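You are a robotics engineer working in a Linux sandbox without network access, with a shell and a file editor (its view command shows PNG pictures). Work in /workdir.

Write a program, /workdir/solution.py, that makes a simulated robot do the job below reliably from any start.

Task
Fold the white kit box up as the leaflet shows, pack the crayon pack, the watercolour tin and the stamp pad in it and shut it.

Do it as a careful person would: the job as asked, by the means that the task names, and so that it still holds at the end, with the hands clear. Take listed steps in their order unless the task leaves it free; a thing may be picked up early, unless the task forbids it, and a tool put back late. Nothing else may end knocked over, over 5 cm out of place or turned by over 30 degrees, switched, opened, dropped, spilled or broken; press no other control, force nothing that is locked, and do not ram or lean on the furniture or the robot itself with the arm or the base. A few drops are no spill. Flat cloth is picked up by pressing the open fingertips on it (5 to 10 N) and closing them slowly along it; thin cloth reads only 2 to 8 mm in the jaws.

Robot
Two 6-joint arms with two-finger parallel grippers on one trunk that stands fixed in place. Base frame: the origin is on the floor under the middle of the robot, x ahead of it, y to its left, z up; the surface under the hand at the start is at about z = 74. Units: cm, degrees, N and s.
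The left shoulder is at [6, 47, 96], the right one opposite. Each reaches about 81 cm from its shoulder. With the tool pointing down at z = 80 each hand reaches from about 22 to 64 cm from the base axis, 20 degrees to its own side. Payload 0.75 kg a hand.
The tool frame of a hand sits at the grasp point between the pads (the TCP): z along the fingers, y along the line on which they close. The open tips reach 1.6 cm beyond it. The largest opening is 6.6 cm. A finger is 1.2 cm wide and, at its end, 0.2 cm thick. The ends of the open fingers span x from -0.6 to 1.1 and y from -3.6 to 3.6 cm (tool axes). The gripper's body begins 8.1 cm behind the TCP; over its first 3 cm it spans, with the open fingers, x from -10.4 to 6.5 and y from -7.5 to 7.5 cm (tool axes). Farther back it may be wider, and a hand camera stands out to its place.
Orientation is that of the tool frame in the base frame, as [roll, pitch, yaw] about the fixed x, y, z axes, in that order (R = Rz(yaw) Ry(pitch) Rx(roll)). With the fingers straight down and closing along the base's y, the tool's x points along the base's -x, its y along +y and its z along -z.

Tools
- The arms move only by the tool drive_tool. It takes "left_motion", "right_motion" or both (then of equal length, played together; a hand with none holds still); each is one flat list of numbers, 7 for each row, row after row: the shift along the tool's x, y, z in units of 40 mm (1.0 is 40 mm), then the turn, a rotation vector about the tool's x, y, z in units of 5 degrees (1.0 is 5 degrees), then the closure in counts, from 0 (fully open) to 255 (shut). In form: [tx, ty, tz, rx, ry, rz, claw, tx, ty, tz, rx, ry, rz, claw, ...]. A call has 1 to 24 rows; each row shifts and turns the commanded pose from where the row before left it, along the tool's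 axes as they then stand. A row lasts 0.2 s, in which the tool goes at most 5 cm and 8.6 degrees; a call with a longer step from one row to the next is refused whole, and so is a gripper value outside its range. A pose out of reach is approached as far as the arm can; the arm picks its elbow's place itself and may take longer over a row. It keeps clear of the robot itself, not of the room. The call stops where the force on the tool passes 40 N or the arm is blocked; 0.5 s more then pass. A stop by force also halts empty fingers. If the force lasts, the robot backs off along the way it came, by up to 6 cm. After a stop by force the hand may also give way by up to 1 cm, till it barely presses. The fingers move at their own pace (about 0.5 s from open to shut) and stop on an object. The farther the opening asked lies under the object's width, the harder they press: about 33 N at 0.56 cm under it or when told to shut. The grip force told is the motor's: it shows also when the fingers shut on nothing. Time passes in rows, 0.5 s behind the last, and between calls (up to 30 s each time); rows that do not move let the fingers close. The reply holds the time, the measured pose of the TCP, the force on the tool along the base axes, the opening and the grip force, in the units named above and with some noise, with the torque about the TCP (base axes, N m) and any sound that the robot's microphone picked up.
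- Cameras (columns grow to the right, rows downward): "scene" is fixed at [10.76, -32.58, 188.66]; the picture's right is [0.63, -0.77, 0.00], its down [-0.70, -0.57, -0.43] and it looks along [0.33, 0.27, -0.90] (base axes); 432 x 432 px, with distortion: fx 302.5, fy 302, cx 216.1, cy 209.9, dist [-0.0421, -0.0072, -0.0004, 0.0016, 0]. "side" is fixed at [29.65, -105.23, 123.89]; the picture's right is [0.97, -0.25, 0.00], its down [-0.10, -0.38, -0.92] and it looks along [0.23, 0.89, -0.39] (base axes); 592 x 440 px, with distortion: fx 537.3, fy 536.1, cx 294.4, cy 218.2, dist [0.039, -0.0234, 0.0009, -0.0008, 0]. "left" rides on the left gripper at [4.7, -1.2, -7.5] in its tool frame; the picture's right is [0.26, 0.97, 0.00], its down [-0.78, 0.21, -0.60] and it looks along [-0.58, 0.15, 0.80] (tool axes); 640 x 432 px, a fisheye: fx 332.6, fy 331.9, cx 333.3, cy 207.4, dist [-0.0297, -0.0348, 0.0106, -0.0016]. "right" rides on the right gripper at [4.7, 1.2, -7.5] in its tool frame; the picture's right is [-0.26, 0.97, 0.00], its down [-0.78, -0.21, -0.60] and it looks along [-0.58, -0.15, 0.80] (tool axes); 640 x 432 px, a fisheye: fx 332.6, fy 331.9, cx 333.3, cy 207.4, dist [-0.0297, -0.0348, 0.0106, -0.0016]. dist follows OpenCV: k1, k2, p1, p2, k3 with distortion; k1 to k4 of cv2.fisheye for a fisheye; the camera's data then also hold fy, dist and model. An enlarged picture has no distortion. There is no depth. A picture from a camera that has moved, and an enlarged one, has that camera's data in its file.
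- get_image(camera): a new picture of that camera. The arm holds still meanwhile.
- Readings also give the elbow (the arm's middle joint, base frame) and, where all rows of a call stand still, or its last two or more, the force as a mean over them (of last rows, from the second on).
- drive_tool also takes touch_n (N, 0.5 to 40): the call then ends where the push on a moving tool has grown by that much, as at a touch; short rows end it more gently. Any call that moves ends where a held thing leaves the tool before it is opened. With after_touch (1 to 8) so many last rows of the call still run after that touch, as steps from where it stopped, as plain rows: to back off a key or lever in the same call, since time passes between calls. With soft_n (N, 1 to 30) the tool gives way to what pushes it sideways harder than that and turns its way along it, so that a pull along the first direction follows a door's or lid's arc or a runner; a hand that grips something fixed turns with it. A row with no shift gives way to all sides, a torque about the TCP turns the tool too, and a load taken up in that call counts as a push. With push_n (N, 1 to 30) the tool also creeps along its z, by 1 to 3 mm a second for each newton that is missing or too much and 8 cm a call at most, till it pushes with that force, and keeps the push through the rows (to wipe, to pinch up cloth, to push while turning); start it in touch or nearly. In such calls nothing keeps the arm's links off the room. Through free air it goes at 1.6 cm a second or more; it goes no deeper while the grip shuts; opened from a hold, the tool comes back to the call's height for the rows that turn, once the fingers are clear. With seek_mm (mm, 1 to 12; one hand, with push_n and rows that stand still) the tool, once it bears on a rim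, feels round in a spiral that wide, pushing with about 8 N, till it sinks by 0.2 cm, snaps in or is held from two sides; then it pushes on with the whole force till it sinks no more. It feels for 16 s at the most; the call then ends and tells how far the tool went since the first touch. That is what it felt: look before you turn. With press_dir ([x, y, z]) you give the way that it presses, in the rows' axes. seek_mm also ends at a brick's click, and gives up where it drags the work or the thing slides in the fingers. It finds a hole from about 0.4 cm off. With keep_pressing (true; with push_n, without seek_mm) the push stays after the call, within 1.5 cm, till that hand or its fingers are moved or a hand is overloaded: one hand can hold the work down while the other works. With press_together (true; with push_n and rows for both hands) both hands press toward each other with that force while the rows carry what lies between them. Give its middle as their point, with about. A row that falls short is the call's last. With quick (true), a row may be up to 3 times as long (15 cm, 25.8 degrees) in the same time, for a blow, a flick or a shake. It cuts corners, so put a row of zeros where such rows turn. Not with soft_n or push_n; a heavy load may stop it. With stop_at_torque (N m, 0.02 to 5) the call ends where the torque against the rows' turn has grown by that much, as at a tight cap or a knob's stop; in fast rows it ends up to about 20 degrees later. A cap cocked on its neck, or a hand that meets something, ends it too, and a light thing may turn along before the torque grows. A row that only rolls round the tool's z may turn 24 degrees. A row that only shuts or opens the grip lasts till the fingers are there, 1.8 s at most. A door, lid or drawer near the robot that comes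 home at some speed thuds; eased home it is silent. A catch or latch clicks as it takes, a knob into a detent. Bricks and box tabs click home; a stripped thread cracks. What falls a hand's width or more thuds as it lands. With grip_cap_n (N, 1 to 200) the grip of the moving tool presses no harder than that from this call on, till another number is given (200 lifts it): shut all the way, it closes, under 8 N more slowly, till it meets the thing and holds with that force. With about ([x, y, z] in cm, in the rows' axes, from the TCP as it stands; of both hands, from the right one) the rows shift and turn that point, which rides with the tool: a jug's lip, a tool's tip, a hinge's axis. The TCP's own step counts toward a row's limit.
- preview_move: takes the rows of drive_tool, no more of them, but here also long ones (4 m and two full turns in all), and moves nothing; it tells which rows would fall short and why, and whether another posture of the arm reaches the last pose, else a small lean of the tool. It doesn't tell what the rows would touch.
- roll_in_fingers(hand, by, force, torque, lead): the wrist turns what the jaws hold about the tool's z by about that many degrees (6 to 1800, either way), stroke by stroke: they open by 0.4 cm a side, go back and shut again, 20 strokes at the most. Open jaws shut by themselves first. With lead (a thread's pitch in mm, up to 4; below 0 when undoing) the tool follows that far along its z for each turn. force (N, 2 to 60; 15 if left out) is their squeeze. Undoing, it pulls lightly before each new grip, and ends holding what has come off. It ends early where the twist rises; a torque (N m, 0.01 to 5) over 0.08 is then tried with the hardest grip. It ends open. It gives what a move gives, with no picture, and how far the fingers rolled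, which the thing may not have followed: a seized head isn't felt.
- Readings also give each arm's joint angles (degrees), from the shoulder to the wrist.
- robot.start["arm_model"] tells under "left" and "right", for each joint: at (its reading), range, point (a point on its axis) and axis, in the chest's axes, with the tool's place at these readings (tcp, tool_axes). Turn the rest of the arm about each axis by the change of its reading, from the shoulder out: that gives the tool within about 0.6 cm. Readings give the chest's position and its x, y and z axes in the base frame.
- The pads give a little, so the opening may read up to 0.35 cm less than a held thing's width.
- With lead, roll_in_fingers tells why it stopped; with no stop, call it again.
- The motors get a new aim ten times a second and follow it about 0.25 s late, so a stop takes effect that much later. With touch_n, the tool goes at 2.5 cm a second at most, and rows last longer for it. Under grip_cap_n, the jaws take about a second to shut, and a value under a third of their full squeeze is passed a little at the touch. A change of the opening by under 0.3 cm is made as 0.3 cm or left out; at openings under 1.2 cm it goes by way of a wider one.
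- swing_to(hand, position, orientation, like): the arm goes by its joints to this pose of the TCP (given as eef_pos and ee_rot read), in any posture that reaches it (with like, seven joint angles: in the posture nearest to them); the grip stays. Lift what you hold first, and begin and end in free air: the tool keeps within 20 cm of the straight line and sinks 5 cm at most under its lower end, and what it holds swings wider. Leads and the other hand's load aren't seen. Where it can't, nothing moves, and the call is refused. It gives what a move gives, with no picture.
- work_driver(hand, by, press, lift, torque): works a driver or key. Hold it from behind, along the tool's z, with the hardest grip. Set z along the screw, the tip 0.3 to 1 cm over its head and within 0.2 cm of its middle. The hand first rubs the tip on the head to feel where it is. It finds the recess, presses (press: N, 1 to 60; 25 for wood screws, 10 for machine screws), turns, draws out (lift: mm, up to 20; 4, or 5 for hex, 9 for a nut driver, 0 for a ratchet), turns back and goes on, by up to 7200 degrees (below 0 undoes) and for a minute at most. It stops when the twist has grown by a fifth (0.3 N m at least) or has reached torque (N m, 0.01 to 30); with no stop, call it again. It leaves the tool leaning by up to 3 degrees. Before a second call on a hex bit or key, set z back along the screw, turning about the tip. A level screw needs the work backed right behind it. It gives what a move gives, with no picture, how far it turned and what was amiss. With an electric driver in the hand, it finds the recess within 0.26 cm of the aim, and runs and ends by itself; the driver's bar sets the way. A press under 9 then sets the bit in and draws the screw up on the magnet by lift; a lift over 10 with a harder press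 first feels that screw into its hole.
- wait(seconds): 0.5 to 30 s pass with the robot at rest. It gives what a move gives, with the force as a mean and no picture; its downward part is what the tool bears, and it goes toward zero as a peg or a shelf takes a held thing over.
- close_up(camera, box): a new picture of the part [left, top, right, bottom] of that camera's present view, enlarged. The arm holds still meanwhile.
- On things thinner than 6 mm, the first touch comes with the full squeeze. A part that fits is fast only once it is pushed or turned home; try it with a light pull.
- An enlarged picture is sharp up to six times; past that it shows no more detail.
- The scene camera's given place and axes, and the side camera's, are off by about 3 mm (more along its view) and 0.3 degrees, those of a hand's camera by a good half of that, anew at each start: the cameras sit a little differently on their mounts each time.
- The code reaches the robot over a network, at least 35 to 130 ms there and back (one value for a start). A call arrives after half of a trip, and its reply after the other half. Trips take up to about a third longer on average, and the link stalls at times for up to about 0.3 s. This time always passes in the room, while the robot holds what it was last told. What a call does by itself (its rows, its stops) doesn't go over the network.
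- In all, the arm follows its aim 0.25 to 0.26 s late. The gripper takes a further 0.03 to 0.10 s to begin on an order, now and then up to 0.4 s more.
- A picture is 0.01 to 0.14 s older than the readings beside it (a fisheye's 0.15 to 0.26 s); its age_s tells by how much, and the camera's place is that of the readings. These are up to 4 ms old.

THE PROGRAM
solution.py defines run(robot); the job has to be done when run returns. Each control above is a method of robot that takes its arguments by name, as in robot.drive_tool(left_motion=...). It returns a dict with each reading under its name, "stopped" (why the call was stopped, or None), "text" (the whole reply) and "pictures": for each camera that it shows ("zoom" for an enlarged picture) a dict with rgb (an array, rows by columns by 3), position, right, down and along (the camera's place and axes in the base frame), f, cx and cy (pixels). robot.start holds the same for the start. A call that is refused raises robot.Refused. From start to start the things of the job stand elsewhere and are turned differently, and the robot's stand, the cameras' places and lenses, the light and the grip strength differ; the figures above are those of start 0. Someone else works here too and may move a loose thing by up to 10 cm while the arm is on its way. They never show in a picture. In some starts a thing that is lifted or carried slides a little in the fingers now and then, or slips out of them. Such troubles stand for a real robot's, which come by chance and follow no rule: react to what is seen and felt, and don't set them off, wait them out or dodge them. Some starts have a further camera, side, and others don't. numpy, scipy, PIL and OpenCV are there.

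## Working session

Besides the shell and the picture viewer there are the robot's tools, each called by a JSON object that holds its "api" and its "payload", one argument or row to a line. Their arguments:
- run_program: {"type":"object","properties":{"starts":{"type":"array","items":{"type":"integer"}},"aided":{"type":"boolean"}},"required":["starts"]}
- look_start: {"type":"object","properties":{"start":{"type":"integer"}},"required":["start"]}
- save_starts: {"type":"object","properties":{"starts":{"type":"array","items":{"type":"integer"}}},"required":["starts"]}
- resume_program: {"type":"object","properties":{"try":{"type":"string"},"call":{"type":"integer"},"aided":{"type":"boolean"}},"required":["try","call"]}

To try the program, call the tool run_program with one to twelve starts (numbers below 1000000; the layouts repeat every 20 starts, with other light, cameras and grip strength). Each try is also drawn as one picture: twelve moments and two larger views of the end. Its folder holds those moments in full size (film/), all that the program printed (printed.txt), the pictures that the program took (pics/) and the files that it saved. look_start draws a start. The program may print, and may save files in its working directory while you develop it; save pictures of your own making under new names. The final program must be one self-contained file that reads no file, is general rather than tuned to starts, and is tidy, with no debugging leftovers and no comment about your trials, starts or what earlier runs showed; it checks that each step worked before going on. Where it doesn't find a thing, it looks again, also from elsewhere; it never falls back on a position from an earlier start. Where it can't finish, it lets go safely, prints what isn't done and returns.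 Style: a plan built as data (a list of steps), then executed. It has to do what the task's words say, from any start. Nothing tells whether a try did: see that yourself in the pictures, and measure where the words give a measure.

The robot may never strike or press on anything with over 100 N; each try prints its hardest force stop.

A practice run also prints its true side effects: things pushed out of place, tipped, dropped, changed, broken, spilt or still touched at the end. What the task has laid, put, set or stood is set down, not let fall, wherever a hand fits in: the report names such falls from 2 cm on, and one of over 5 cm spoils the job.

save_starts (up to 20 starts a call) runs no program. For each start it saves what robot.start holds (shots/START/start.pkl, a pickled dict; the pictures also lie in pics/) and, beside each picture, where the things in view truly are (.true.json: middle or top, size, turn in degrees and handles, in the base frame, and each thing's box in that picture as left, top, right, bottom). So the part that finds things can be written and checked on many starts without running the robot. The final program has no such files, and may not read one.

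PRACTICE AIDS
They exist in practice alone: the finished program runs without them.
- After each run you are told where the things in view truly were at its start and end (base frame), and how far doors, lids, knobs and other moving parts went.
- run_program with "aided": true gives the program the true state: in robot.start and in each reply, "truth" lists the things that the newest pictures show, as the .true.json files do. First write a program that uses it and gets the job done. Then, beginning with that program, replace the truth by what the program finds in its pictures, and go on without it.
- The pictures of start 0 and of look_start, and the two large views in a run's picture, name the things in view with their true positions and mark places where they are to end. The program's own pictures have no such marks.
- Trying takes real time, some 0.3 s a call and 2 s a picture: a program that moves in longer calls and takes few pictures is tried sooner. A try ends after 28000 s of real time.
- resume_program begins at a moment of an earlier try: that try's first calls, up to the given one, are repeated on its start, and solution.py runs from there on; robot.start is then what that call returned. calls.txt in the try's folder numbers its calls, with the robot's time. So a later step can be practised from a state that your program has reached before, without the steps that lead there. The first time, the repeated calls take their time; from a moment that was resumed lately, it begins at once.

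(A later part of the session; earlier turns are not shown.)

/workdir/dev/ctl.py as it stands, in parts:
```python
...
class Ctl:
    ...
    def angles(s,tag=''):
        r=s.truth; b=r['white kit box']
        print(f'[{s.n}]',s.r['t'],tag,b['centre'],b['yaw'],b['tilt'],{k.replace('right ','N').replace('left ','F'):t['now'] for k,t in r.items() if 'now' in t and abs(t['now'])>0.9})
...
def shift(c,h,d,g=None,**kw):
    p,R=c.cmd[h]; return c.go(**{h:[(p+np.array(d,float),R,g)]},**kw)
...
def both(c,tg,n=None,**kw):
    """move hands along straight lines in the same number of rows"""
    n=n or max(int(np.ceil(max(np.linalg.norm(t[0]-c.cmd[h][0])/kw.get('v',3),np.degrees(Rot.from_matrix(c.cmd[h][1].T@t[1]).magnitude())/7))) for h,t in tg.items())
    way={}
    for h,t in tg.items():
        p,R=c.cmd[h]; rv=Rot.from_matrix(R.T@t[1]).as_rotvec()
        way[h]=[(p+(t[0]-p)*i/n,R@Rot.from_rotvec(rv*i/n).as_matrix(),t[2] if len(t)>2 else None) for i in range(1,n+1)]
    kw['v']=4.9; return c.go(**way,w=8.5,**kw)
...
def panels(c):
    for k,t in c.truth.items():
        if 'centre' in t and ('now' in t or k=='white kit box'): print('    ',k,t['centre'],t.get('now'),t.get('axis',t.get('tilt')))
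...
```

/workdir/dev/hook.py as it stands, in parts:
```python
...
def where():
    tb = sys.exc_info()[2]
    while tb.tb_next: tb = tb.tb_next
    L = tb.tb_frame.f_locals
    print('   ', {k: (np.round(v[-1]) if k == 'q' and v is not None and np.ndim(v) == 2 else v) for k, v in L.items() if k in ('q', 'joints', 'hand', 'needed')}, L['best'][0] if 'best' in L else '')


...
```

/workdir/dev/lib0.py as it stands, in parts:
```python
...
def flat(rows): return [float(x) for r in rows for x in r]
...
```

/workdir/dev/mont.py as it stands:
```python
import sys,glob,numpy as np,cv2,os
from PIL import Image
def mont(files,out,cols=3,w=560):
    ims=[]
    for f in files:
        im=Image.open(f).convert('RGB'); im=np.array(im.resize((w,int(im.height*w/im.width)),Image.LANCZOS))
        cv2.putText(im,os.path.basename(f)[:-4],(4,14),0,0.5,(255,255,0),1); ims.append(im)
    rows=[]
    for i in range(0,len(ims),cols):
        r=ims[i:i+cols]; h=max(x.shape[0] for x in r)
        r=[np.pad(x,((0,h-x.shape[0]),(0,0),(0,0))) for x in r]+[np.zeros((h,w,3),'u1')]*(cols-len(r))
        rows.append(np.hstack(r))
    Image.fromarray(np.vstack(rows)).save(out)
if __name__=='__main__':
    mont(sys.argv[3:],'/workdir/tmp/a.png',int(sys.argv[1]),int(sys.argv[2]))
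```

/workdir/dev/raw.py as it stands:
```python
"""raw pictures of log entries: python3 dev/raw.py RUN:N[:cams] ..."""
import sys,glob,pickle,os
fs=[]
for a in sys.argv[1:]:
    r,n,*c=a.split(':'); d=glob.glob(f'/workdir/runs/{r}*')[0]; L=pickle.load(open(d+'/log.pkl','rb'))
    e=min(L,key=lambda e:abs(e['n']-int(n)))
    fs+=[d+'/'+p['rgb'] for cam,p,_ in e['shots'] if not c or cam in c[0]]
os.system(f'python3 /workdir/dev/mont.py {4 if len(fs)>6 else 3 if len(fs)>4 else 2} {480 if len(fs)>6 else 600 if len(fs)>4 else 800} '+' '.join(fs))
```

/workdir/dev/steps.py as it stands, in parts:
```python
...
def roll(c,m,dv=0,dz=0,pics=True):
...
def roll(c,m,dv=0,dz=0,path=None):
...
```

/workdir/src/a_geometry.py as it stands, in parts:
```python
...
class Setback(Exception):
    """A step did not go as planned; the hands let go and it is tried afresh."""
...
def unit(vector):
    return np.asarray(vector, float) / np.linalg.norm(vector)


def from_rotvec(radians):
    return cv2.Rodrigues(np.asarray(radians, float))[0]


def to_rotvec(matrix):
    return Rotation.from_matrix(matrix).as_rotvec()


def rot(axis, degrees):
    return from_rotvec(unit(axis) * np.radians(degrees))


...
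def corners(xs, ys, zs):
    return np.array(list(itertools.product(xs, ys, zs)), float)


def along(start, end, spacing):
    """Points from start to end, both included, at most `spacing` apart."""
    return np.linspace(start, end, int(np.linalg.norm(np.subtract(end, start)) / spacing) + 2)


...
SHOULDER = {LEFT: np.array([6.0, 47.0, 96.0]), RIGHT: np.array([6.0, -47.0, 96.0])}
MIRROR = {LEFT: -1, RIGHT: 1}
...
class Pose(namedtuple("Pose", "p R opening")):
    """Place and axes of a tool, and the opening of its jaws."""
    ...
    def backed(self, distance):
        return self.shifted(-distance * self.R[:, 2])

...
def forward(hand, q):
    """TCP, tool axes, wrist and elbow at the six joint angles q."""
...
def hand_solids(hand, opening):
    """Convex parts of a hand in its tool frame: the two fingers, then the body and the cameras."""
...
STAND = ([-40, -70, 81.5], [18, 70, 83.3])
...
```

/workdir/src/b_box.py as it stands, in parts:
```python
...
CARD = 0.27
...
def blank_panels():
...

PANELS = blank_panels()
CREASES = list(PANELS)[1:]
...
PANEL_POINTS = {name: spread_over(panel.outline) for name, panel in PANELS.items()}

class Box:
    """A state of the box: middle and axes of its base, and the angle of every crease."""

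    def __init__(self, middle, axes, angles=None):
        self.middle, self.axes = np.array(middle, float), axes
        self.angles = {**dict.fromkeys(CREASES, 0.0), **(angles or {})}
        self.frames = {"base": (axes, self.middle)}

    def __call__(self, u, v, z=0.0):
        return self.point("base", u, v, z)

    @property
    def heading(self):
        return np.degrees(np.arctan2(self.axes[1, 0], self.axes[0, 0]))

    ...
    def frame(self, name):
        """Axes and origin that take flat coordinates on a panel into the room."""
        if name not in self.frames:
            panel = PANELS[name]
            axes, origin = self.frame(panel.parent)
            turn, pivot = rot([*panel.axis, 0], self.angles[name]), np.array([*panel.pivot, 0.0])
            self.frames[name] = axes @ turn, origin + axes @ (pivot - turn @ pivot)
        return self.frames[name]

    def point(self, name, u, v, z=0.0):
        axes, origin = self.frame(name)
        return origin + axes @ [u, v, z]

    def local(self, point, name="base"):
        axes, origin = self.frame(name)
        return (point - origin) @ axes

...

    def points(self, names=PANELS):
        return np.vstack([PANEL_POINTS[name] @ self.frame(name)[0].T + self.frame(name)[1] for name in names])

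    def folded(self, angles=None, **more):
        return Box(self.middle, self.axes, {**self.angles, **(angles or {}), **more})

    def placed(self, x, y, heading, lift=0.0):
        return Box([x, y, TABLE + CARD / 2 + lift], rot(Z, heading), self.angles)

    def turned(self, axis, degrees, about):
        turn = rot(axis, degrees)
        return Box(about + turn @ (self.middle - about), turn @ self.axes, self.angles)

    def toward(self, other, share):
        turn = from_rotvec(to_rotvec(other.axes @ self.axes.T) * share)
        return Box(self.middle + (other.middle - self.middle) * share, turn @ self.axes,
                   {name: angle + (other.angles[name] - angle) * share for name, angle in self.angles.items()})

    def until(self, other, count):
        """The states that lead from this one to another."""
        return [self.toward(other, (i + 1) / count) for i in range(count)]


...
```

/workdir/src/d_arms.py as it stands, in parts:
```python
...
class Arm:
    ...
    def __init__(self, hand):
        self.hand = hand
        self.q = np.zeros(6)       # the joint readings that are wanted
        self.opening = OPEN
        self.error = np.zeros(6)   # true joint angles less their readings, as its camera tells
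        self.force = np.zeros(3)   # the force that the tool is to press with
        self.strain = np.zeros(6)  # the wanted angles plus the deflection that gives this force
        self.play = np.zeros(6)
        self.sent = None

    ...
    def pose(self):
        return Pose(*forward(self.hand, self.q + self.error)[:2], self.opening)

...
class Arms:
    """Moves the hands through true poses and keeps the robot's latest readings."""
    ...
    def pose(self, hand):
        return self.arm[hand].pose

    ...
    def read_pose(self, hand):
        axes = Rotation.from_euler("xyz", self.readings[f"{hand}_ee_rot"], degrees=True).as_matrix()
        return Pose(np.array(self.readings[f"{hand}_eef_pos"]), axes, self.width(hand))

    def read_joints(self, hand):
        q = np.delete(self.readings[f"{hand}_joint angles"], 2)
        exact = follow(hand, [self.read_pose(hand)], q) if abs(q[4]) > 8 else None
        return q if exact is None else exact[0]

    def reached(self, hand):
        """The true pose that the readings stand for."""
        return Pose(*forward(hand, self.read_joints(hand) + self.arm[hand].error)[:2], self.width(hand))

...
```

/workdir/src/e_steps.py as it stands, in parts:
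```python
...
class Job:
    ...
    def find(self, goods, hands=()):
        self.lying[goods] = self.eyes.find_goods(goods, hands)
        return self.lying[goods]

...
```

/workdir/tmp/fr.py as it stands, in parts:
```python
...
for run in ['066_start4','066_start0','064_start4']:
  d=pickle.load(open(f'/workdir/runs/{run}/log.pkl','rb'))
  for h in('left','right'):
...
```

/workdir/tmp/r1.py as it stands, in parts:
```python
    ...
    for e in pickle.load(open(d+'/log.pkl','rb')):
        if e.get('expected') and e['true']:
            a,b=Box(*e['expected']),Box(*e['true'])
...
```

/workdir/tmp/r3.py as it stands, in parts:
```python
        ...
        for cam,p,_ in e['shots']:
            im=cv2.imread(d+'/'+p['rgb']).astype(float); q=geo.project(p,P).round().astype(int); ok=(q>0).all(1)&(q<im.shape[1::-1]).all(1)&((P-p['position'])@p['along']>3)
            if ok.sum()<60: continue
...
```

View /workdir/tmp/a.png

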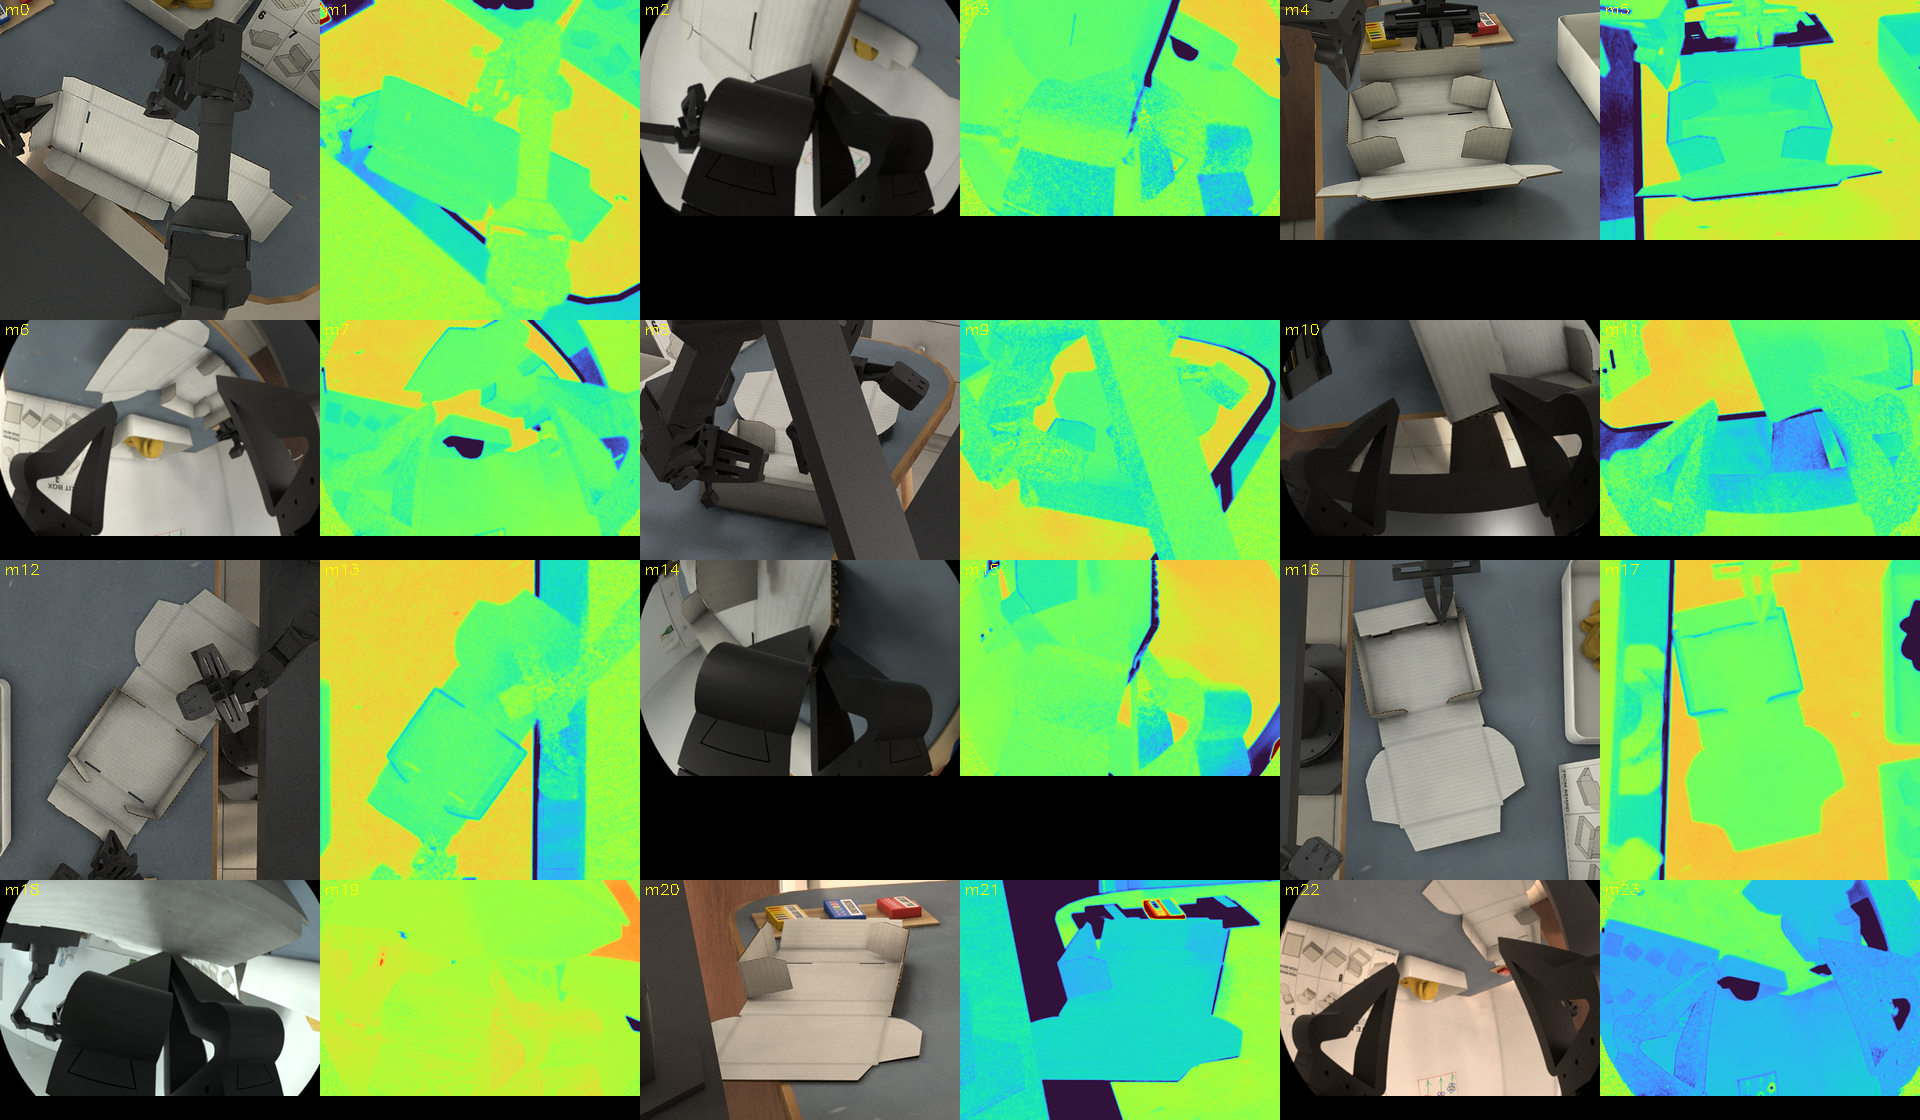

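```bash
cd /workdir
python3 - <<'E'
s=open('/workdir/src/b_box.py').read()
a=s.index('PANELS = blank_panels()'); b=s.index('class Box:')
s=s[:a]+'''class Shape:
    """Flat convex panels joined by creases. Their borders are cut into stretches for the eyes to find."""

    def __init__(self, panels, thickness):
        self.panels, self.thickness, self.names = panels, thickness, list(panels)
        self.rims = np.zeros((len(panels), 6, 3))  # the half planes that bound each panel
        self.points, stretches = {}, []
        for index, (name, panel) in enumerate(panels.items()):
            ring, rim_points = np.array([(u, v, 0.0) for u, v in panel.outline]), []
            for side, (a, b) in enumerate(zip(ring, np.roll(ring, -1, 0))):
                outward = unit(np.cross(b - a, Z))
                outward *= np.sign(outward @ (a - ring.mean(0)))
                self.rims[index, side] = *outward[:2], -outward @ a
                count = round(np.linalg.norm(b - a) / 3.2 + 0.15)
                stretches += [(index, outward, a + np.outer((i + np.linspace(0.12, 0.88, 5)) / count, b - a))
                              for i in range(count)]
                rim_points.append(along(a, b, 1.0)[:-1])
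            grid = corners(*(np.arange(low + 0.9, high, 1.8) for low, high in zip(ring.min(0)[:2], ring.max(0))), [0])
            self.points[name] = np.vstack([*rim_points, grid[self.contain(grid)[index]]])
        self.owner, self.outward, self.stretches = map(np.array, zip(*stretches))
        self.joined = self.contain(self.stretches[:, 2] + 0.05 * self.outward)
        self.carried = np.array([[self.hangs_on(name, crease) for crease in self.names[1:]] for name in self.names])

    def contain(self, points):
        """For each panel, which points of the flat layout lie on it."""
        return (points[..., :2] @ self.rims[:, :, :2].transpose(0, 2, 1) + self.rims[:, None, :, 2] <= 0).all(-1)

    def hangs_on(self, name, crease):
        return name is not None and (name == crease or self.hangs_on(self.panels[name].parent, crease))


BLANK = Shape(blank_panels(), CARD)
CREASES = BLANK.names[1:]
WINGS = ["near wing", "far wing"]


def side_of(panel):
    return -1 if panel.startswith("near") else 1


'''+s[b:]
s=s.replace('''    """A state of the box: middle and axes of its base, and the angle of every crease."""

    def __init__(self, middle, axes, angles=None):
        self.middle, self.axes = np.array(middle, float), axes
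        self.angles = {**dict.fromkeys(CREASES, 0.0), **(angles or {})}
''','''    """A state of the box, or of one of the goods: middle and axes of its base, and the angle of every crease."""

    def __init__(self, middle, axes, angles=None, shape=BLANK):
        self.middle, self.axes, self.shape = np.array(middle, float), axes, shape
        self.angles = {**dict.fromkeys(shape.names[1:], 0.0), **(angles or {})}
''')
s=s.replace('panel = PANELS[name]','panel = self.shape.panels[name]')
s=s.replace('''    def points(self, names=PANELS):
        return np.vstack([PANEL_POINTS[name] @ self.frame(name)[0].T + self.frame(name)[1] for name in names])
''','''    def points(self, names=None):
        return np.vstack([self.shape.points[name] @ self.frame(name)[0].T + self.frame(name)[1]
                          for name in names or self.shape.names])
''')
s=s.replace('**(angles or {}), **more})','**(angles or {}), **more}, self.shape)')
s=s.replace('rot(Z, heading), self.angles)','rot(Z, heading), self.angles, self.shape)')
s=s.replace('''        return Box(about + turn @ (self.middle - about), turn @ self.axes, self.angles)
''','''        return Box(about + turn @ (self.middle - about), turn @ self.axes, self.angles, self.shape)

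    def changed(self, by):
        """The state after a change of its middle, of its axes and of the creases' angles, as one vector."""
        return Box(self.middle + by[:3], from_rotvec(np.radians(by[3:6])) @ self.axes,
                   {name: angle + more for (name, angle), more in zip(self.angles.items(), by[6:])}, self.shape)

    def change_to(self, other):
        return np.r_[other.middle - self.middle, np.degrees(to_rotvec(other.axes @ self.axes.T)),
                     [other.angles[name] - angle for name, angle in self.angles.items()]]
''')
a=s.index('        turn = from_rotvec(to_rotvec(other.axes @ self.axes.T) * share)'); b=s.index('    def until(')
s=s[:a]+'        return self.changed(self.change_to(other) * share)\n\n'+s[b:]
open('/workdir/src/b_box.py','w').write(s)
E
cat > src/c_vision.py <<'E'


# ---------------------------------------------------------------- the eyes
# A state is projected into all pictures, and edges are looked for across each visible stretch of
# its borders. A beam search picks the edges that agree with each other, and so corrects the state,
# the places of the fixed cameras and the readings of the arms together.

FIXED_CAMERAS = ("scene", "side")
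CAMERAS = (*FIXED_CAMERAS, *HANDS)
TAP = 0.1  # spacing of the samples across a border
Fit = namedtuple("Fit", "state errors covariance score seen found")


def ramp(values, low, high):
    return np.clip((values - low) / (high - low), 0, 1)


def normed(vectors):
    return vectors / np.linalg.norm(vectors, axis=-1, keepdims=True)


def twists(axes, points):
    """The motions of one degree about each of some lines, as a turn and the origin's shift."""
    return np.radians(np.hstack([axes, np.cross(points, axes)]))


def free_twists(point):
    return np.vstack([np.eye(3, 6, 3), twists(np.eye(3), point)])


def state_twists(state):
    creases = [(state.frame(name)[0] @ [*panel.axis, 0], state.point(name, *panel.pivot))
               for name, panel in state.shape.panels.items() if panel.parent]
    return np.vstack([free_twists(state.middle), twists(*map(np.array, zip(*creases)))])


def joint_twists(hand, q):
    _, axes, wrist, elbow = forward(hand, q)
    level, forearm = rot(Z, MIRROR[hand] * q[0])[:, 1], unit(wrist - elbow)
    pitch = rot(forearm, MIRROR[hand] * q[3]) @ level
    return twists(np.array([Z * MIRROR[hand], level, level, forearm * MIRROR[hand], pitch, axes[:, 2] * MIRROR[hand]]),
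                  np.array([SHOULDER[hand], SHOULDER[hand], elbow, wrist, wrist, wrist]))


def robot_solids(arms):
    """Points that span the convex parts of the robot, with some margin."""
    cube = corners(*[[-1, 1]] * 3)
    solids = [np.vstack([along(a, b, 10.0) for a, b in itertools.combinations(corners(*zip(*STAND)), 2)])]
    for hand in HANDS:
        pose, (wrist, elbow) = arms.reached(hand), forward(hand, arms.read_joints(hand))[2:]
        solids += [(part.points[::3, None] + 0.35 * cube).reshape(-1, 3) @ pose.R.T + pose.p
                   for part in hand_solids(hand, round(pose.opening * 4) / 4)]
        for a, b, radius in ((wrist, elbow, 3.5), (elbow, SHOULDER[hand], 4.5), (SHOULDER[hand], SHOULDER[hand] - Z * 9, 8)):
            solids.append((along(a, b, 8.0)[:, None] + radius * cube).reshape(-1, 3))
    return solids


def pixels(picture, local):
    """Where points, given in a camera's own axes, lie in its picture."""
    if picture.get("model") == "fisheye":
        radius = np.hypot(local[..., 0], local[..., 1]) + 1e-9
        angle = np.minimum(np.arctan2(radius, local[..., 2]), 1.5)
        scale = angle * np.polyval([*picture["dist"][::-1], 1], angle ** 2) / radius
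    else:
        scale = 1 / np.maximum(local[..., 2], 1.0)
    return local[..., :2] * scale[..., None] * [picture["f"], picture.get("fy", picture["f"])] + [picture["cx"], picture["cy"]]


def camera_axes(picture):
    return np.column_stack([picture[axis] for axis in ("right", "down", "along")])


class View:
    """One picture, and the place of its camera."""

    def __init__(self, camera, picture, white, arms, errors):
        self.camera, self.picture = camera, picture
        self.slots = 6 * CAMERAS.index(camera) + np.arange(6)
        if camera in HANDS:
            self.q, self.tool = arms.read_joints(camera), arms.read_pose(camera)
        self.locate(errors)
        self.rgb = (cv2.GaussianBlur(picture["rgb"].astype(np.float32), (0, 0), 0.7) + 8) / np.float32(white + 8)
        self.light = np.log(self.rgb.mean(2))
        self.blue = cv2.GaussianBlur(np.log(self.rgb[..., 2] / self.rgb[..., 0]), (0, 0), 0.8)
        near_robot = np.zeros(self.light.shape, np.uint8)
        for points in robot_solids(arms):
            points = points[(points - self.position) @ self.axes[:, 2] > 1]
            if len(points):
                cv2.fillConvexPoly(near_robot, cv2.convexHull(np.int32(self.pixels(points))), 1)
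        dark = (self.light < np.where(near_robot, -0.5, -1.4)) & ((self.blue < 0.13) | (self.light < -1.4))
        dark = cv2.morphologyEx(np.uint8(dark), cv2.MORPH_OPEN, np.ones((5, 5)))
        self.clear = 1 - np.float32(cv2.dilate(dark, np.ones((7, 7))))

    def locate(self, errors):
        error, place, axes = errors[self.slots], np.array(self.picture["position"]), camera_axes(self.picture)
        if self.camera in HANDS:
            true = Pose(*forward(self.camera, self.q + error)[:2], 0)
            turn = true.R @ self.tool.R.T
            self.position, self.axes = true.p + turn @ (place - self.tool.p), turn @ axes
            self.twists = joint_twists(self.camera, self.q + error)
        else:
            self.position, self.axes = place + error[:3], from_rotvec(np.radians(error[3:])) @ axes
            self.twists = free_twists(self.position)

    def pixels(self, points):
        return pixels(self.picture, (points - self.position) @ self.axes)

    def look_for_card(self):
        """Maps of what brightens toward the thing, of what grows outside it, and of its likeness."""
        likeness = ramp(self.light, -0.8, -0.4) * ramp(np.abs(self.blue), 0.16, 0.08)
        self.maps = np.float32(np.dstack([self.light, ramp(self.blue, 0.05, 0.2), likeness, self.clear]))

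    def sample(self, points):
        spots = np.float32(self.pixels(points)).reshape(-1, points.shape[-2], 2)
        return np.moveaxis(cv2.remap(self.maps, spots, None, cv2.INTER_LINEAR).reshape(*points.shape[:-1], 4), -1, 0)


def first_hits(state, eye, points):
    """For each panel, where the rays from an eye to some points meet it, as shares of their lengths."""
    axes, origins = map(np.array, zip(*map(state.frame, state.shape.names)))
    eyes, rays = np.einsum("pi,pij->pj", eye - origins, axes)[:, None], (points.reshape(-1, 3) - eye) @ axes
    shares = -eyes[..., 2] / (rays[..., 2] + 1e-9)
    met = state.shape.contain(eyes + shares[..., None] * rays) & (shares > 0)
    return np.where(met, shares, np.inf).reshape(-1, *points.shape[:-1])


Borders = namedtuple("Borders", "owner points across face visible backed")


def visible_borders(state, view):
    """The stretches of a state's borders that show as edges in a view."""
    shape = state.shape
    axes, origins = (np.array(part)[shape.owner] for part in zip(*map(state.frame, shape.names)))
    points = shape.stretches @ axes.transpose(0, 2, 1) + origins[:, None]
    outward, normal = np.einsum("sij,sj->si", axes, shape.outward), axes[:, :, 2]
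    sight, tangent = normed(points[:, 2] - view.position), normed(points[:, -1] - points[:, 0])
    across = normed(np.cross(tangent, sight))
    across *= np.sign((across * outward).sum(1))[:, None]
    others = (np.arange(len(shape.names))[:, None] != shape.owner)[..., None]
    hidden = ((first_hits(state, view.position, points - 0.2 * outward[:, None]) < 1) & others).any(0)
    beyond = np.where(others, first_hits(state, view.position, points + 0.25 * across[:, None]), np.inf)
    folded_on = (np.isfinite(beyond) & shape.joined[..., None]).any(0)
    spots, size = view.pixels(points), view.light.shape[::-1]
    visible = ~hidden & ~folded_on & (beyond.min(0) > 0.99) & ((spots > -40) & (spots < np.add(size, 40))).all(-1)
    keep = (visible.sum(1) >= 2) & (np.abs((tangent * sight).sum(1)) < 0.93)
    # The visible face ends this far from the middle of the card; a negative value leaves the cut in view.
    face = -np.sign((normal * sight).sum(1)) * (normal * across).sum(1)
    face = shape.thickness / 2 * np.where(shape.joined.any(0), 1, face)
    return Borders(*(part[keep] for part in (shape.owner, points, across, face, visible, np.isfinite(beyond).any(0))))


def edge_evidence(borders, view, reach):
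    """How much speaks for each stretch's edge at each offset across it, and how much of the stretch is in the clear."""
    taps = round(reach / TAP) + 8
    offsets = np.abs(borders.face)[:, None] + TAP * np.arange(-taps, taps + 1)
    light, outside, likeness, clear = view.sample(borders.points[:, :, None] + (offsets[..., None] * borders.across[:, None])[:, None])

    def shifted(values, by):
        return np.roll(values, -by, -1)

    slope = shifted(light, 1) - shifted(light, -1)
    cut = np.round((borders.face - np.abs(borders.face)) / TAP).astype(int)
    falling = np.take_along_axis(-slope, (np.arange(2 * taps + 1) + cut[:, None])[:, None], -1)
    falling, rising = (np.maximum(step - 0.02, 0) / (np.abs(step) + 0.12) for step in (falling, slope))
    parting = np.clip(shifted(outside, 2) - shifted(outside, -2), 0, 1)
    strength = np.where(borders.backed[..., None], np.where(cut[:, None, None] < 0, 0.6, 0.75) * (falling + rising),
                        0.65 * falling * (1 - shifted(outside, -4)) + 0.55 * parting)
    clear = clear * borders.visible[..., None]
    strength = (strength - 0.15) * clear
    slants = [sum(shifted(strength[:, row], round(slant * (row - 2) / 2)) for row in range(5)) - 0.06 * abs(slant)
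              for slant in range(-4, 5)]
    return 1.5 * np.max(slants, 0)[:, 8:-8], clear[..., taps].mean(1)


def beam_search(rows, evidence, mean, covariance, width):
    """The change that best explains the edges. Each row tells how a change moves one stretch."""
    peaks = np.where(evidence >= cv2.dilate(evidence, np.ones((1, 5))), evidence, 0)
    taps = np.argsort(-peaks, 1)[:, :6]
    gains, offsets = np.take_along_axis(peaks, taps, 1), TAP * (taps - evidence.shape[1] // 2)
    noises = 0.13 ** 2 + (0.1 * offsets) ** 2
    means, covariances, scores = mean[None], covariance[None], np.zeros(1)
    for i in np.argsort(-gains[:, 0])[:np.sum(gains[:, 0] > 0.5)]:
        leverage = covariances @ rows[i]
        variance = (leverage @ rows[i])[:, None] + noises[i]
        surprise = offsets[i] - (means @ rows[i])[:, None]
        options = scores[:, None] + np.c_[gains[i] - (surprise ** 2 / variance + np.log(variance / 0.13 ** 2)) / 2, 0 * scores]
        # Leaving a stretch unmatched is no option of its own where an edge lies just as foretold.
        options[((surprise ** 2 < 2 * variance) & (variance < 2 * noises[i]) & (gains[i] > 1)).any(1), -1] = -np.inf
        best = np.argsort(-options, None)[:width]
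        parent, choice = np.unravel_index(best[options.flat[best] > options.max() - 12], options.shape)
        gain = leverage[parent] / np.c_[variance, np.inf + scores][parent, choice, None]
        means = means[parent] + gain * np.c_[surprise, 0 * scores][parent, choice, None]
        covariances, scores = covariances[parent] - gain[:, :, None] * leverage[parent, None], options[parent, choice]
    return means[0], covariances[0]


def motion_rows(state, owners, points, directions, slots, carrier_twists):
    """How the state's changes and a carrier's errors move points on panels along directions, relative to it."""
    lines = np.hstack([np.cross(points, directions), directions])
    moved = np.hstack([np.ones((len(owners), 6)), state.shape.carried[owners]])
    errors = np.zeros((len(owners), 6 * len(CAMERAS)))
    errors[:, slots] = -lines @ carrier_twists.T
    return np.hstack([lines @ state_twists(state).T * moved, errors])


def measure(state, errors, views, reach):
    parts = []
    for view in views:
        view.locate(errors)
        borders = visible_borders(state, view)
        if len(borders.owner):
            rows = motion_rows(state, borders.owner, borders.points[:, 2], borders.across, view.slots, view.twists)
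            parts.append((rows, *edge_evidence(borders, view, reach), borders.owner))
    if not parts:
        raise Setback("nothing of it is in view")
    return [np.concatenate(part) for part in zip(*parts)]


def fit(start, errors, covariance, views, reaches=(3.5, 1.0)):
    """Fit a state and the errors of cameras and arms to the views, given the covariance of both."""
    state, now, count = start, errors, len(covariance) - len(errors)
    for reach in reaches:
        rows, evidence, _, _ = measure(state, now, views, reach)
        change, spread = beam_search(rows, evidence, np.r_[state.change_to(start), errors - now], covariance, 40)
        state, now = state.changed(change[:count]), now + change[count:]
    _, evidence, clear, owner = measure(state, now, views, 2 * TAP)
    support = np.maximum(evidence.max(1), 0)
    seen, found = (np.bincount(owner, weights, len(state.shape.names)) for weights in (clear, clear * (support > 1.5 * clear)))
    return Fit(state, now, spread, (support - 1.2 * clear).sum(), seen, found)
E
cat > dev/V.py <<'E'
"""vision harness: replays logged looks"""
import sys,glob,pickle,time,os; os.environ.setdefault('OPENBLAS_NUM_THREADS','1'); sys.path.insert(0,'/workdir')
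import importlib.util
src=''.join(open(f'/workdir/src/{n}.py').read() for n in 'a_geometry b_box c_vision d_arms e_steps f_plan'.split()); exec(compile(src,'sol','exec'))
cv2.setNumThreads(1); np.set_printoptions(suppress=True,linewidth=220,precision=2)
SHORT = {n: ''.join(w[0] for w in n.split()).upper() if ' ' in n else n for n in CREASES}
def load(run):
    d=glob.glob(f'/workdir/runs/{run}')[0]; L=pickle.load(open(d+'/log.pkl','rb'))
    for e in L: e['dir']=d
    return L
def pic(e,cam):
    for c,p,_ in e['shots']:
        if c==cam: return {**p,'rgb':cv2.imread(e['dir']+'/'+p['rgb'])[...,::-1].copy()}
class Rob:
    class Refused(Exception): pass
    def __init__(s,e): s.e=e; s.start={**e['readings'],'pictures':{}}
def draw(state,views,path='/workdir/tmp/a.png',true=None):
    fs=[]
    for v in views:
        im=v.picture['rgb'][...,::-1].copy(); im[v.clear<.5]=im[v.clear<.5]*.6+np.array([60,0,60])
        s=800/im.shape[1]; im=cv2.resize(im,None,fx=s,fy=s,interpolation=cv2.INTER_CUBIC)
        for st,col in ((true,(255,255,0)),(state,None)):
            if st is None: continue
            b=visible_borders(st,v)
            if not len(b.owner): continue
            ev,cl=edge_evidence(b,v,.2); q=(v.pixels(b.points+(np.abs(b.face)[:,None]*b.across)[:,None])+.5)*s-.5
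            for qq,vis,x,bk in zip(q,b.visible,ev.max(1),b.backed):
                for p in qq[vis]: cv2.circle(im,tuple(int(c*16) for c in np.clip(p,-99,2000)),(20 if col else 36),col or ((0,200,0) if x>1.5 else (0,0,255)),1 if bk.mean()>.5 else -1,cv2.LINE_AA,4)
        f=f'/workdir/tmp/ov{len(fs)}.png'; cv2.imwrite(f,im); fs.append(f)
    os.system(f'python3 /workdir/dev/mont.py 2 800 '+' '.join(fs))
E
cat > tmp/v1.py <<'E'
import sys; sys.path.insert(0,'/workdir/dev')
from V import *
from scipy.linalg import block_diag
L=load(sys.argv[1]); e=min(L,key=lambda e:abs(e['n']-int(sys.argv[2])))
def white(p):
    a=p['rgb'].reshape(-1,3).astype(float); l=a.mean(1); return np.median(a[l>np.percentile(l,80)],0)
W={c:white(pic(L[0],c)) for c in CAMERAS}; print(W)
arms=Arms(Rob(e)); err=np.zeros(24)
t=time.time(); views=[View(c,pic(e,c),W[c],arms,err) for c in CAMERAS]
for v in views: v.look_for_card()
print(time.time()-t)
true=Box(*e['true']); exp=Box(*(e['expected'] or e['true']))
cov=np.diag(np.r_[1,1,.1,.3,.3,3,[8]*13,[.3]*6,[.3]*6,[1,1,1,2,2,2]*2]**2.)
t=time.time(); F=fit(exp,err,cov,views); print(time.time()-t)
print('exp',true.change_to(exp)); print('fit',true.change_to(F.state)); print(F.errors.reshape(4,6),F.score); print(F.seen,F.found)
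draw(F.state,views)
E
python3 tmp/v1.py 084_start3 270
```

```text
Traceback (most recent call last):
  File "/workdir/tmp/v1.py", line 2, in <module>
    from V import *
  File "/workdir/dev/V.py", line 4, in <module>
    src=''.join(open(f'/workdir/src/{n}.py').read() for n in 'a_geometry b_box c_vision d_arms e_steps f_plan'.split()); exec(compile(src,'sol','exec'))
                                                                                                                         ~~~~^^^^^^^^^^^^^^^^^^^^^^^^^^^
  File "sol", line 288, in <module>
  File "sol", line 275, in __init__
  File "sol", line 282, in contain
ValueError: matmul: Input operand 1 has a mismatch in its core dimension 0, with gufunc signature (n?,k),(k,m?)->(n?,m?) (size 2 is different from 0)
```

View /workdir/tmp/a.png

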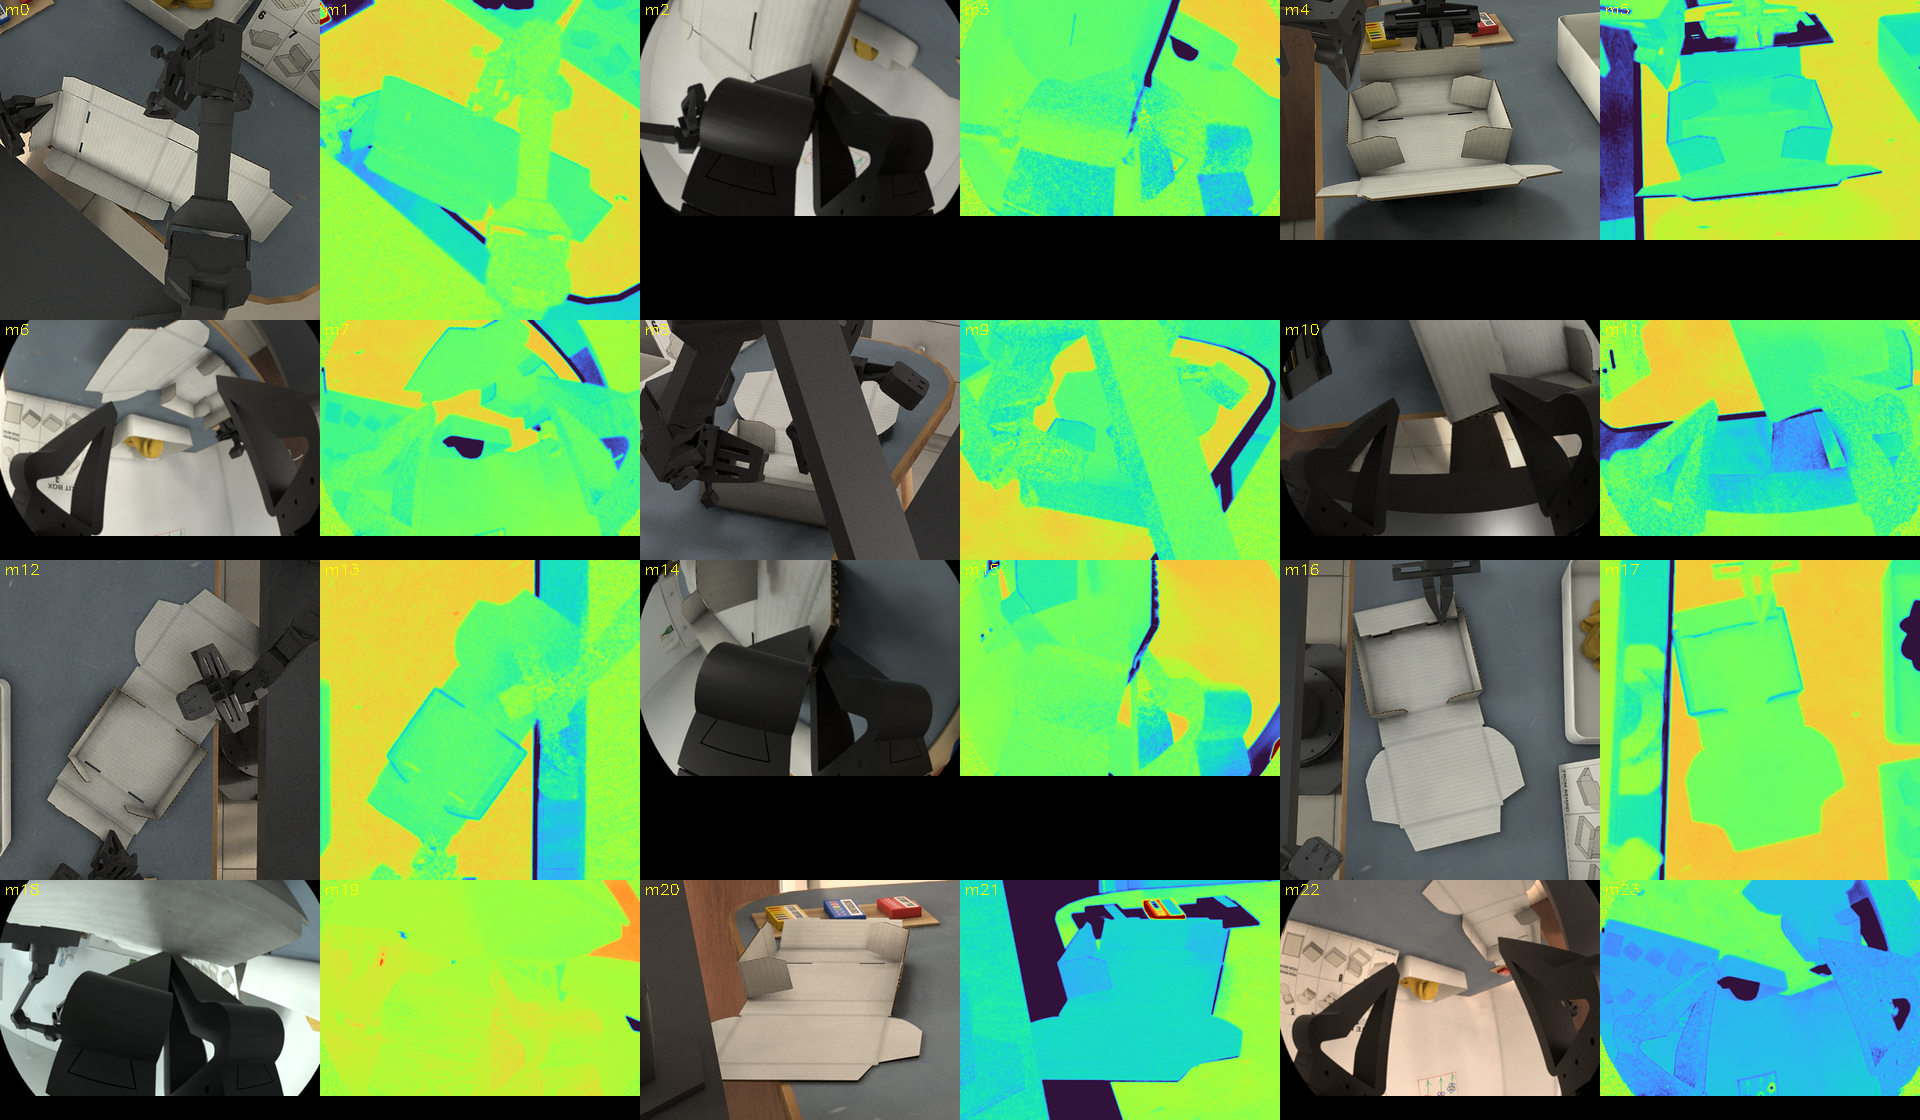

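```bash
cd /workdir; sed -i 's/np.arange(low + 0.9, high, 1.8) for low, high in zip(ring.min(0)\[:2\], ring.max(0))), \[0\])/along(low, high, 1.8) for low, high in zip(ring.min(0)[:2], ring.max(0))), [0])/' src/b_box.py; python3 tmp/v1.py 084_start3 270
```

```text
{'scene': array([194., 196., 182.]), 'side': array([195., 193., 175.]), 'left': array([211., 211., 199.]), 'right': array([195., 192., 180.])}
0.09735488891601562Traceback (most recent call last):
  File "/workdir/tmp/v1.py", line 14, in <module>
    t=time.time(); F=fit(exp,err,cov,views); print(time.time()-t)
                     ~~~^^^^^^^^^^^^^^^^^^^
  File "sol", line 600, in fit
  File "sol", line 559, in beam_search
ValueError: matmul: Input operand 1 has a mismatch in its core dimension 0, with gufunc signature (n?,k),(k,m?)->(n?,m?) (size 44 is different from 43)
```

```bash
cd /workdir; sed -i 's/\[8\]\*13/[8]*14/' tmp/v1.py; python3 tmp/v1.py 084_start3 270
```

```text
{'scene': array([194., 196., 182.]), 'side': array([195., 193., 175.]), 'left': array([211., 211., 199.]), 'right': array([195., 192., 180.])}
0.09397506713867188
0.11027717590332031
exp [-0.03  0.    0.02 -0.11 -0.07  0.    0.    0.1   0.    0.1   0.    0.    0.    0.    0.    0.    0.    0.    0.    0.  ]
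fit [-0.39 -0.43  0.1  -0.06 -0.19  0.23  0.2   1.16 -1.16  1.31 -1.31  2.01 -1.64  0.31  0.55  0.05  0.25  0.83 -0.06 -0.51]
[[ 0.05 -0.04 -0.56 -0.16  0.4  -0.04]
 [-0.12 -0.   -0.    0.05  0.05  0.2 ]
 [-0.66 -0.19 -0.28  3.02  1.02  0.48]
 [-0.62  0.09 -0.53  0.36  1.07  0.79]] 410.05151894987796
[ 0.    4.8   0.   16.21  9.73  1.34 12.01  5.24 11.4   7.17  3.93 13.58  9.6  16.55 21.2 ] [ 0.    4.    0.   15.01  9.73  1.34 10.41  5.24  8.4   3.6   2.13 13.18  7.6  12.   21.2 ]
```

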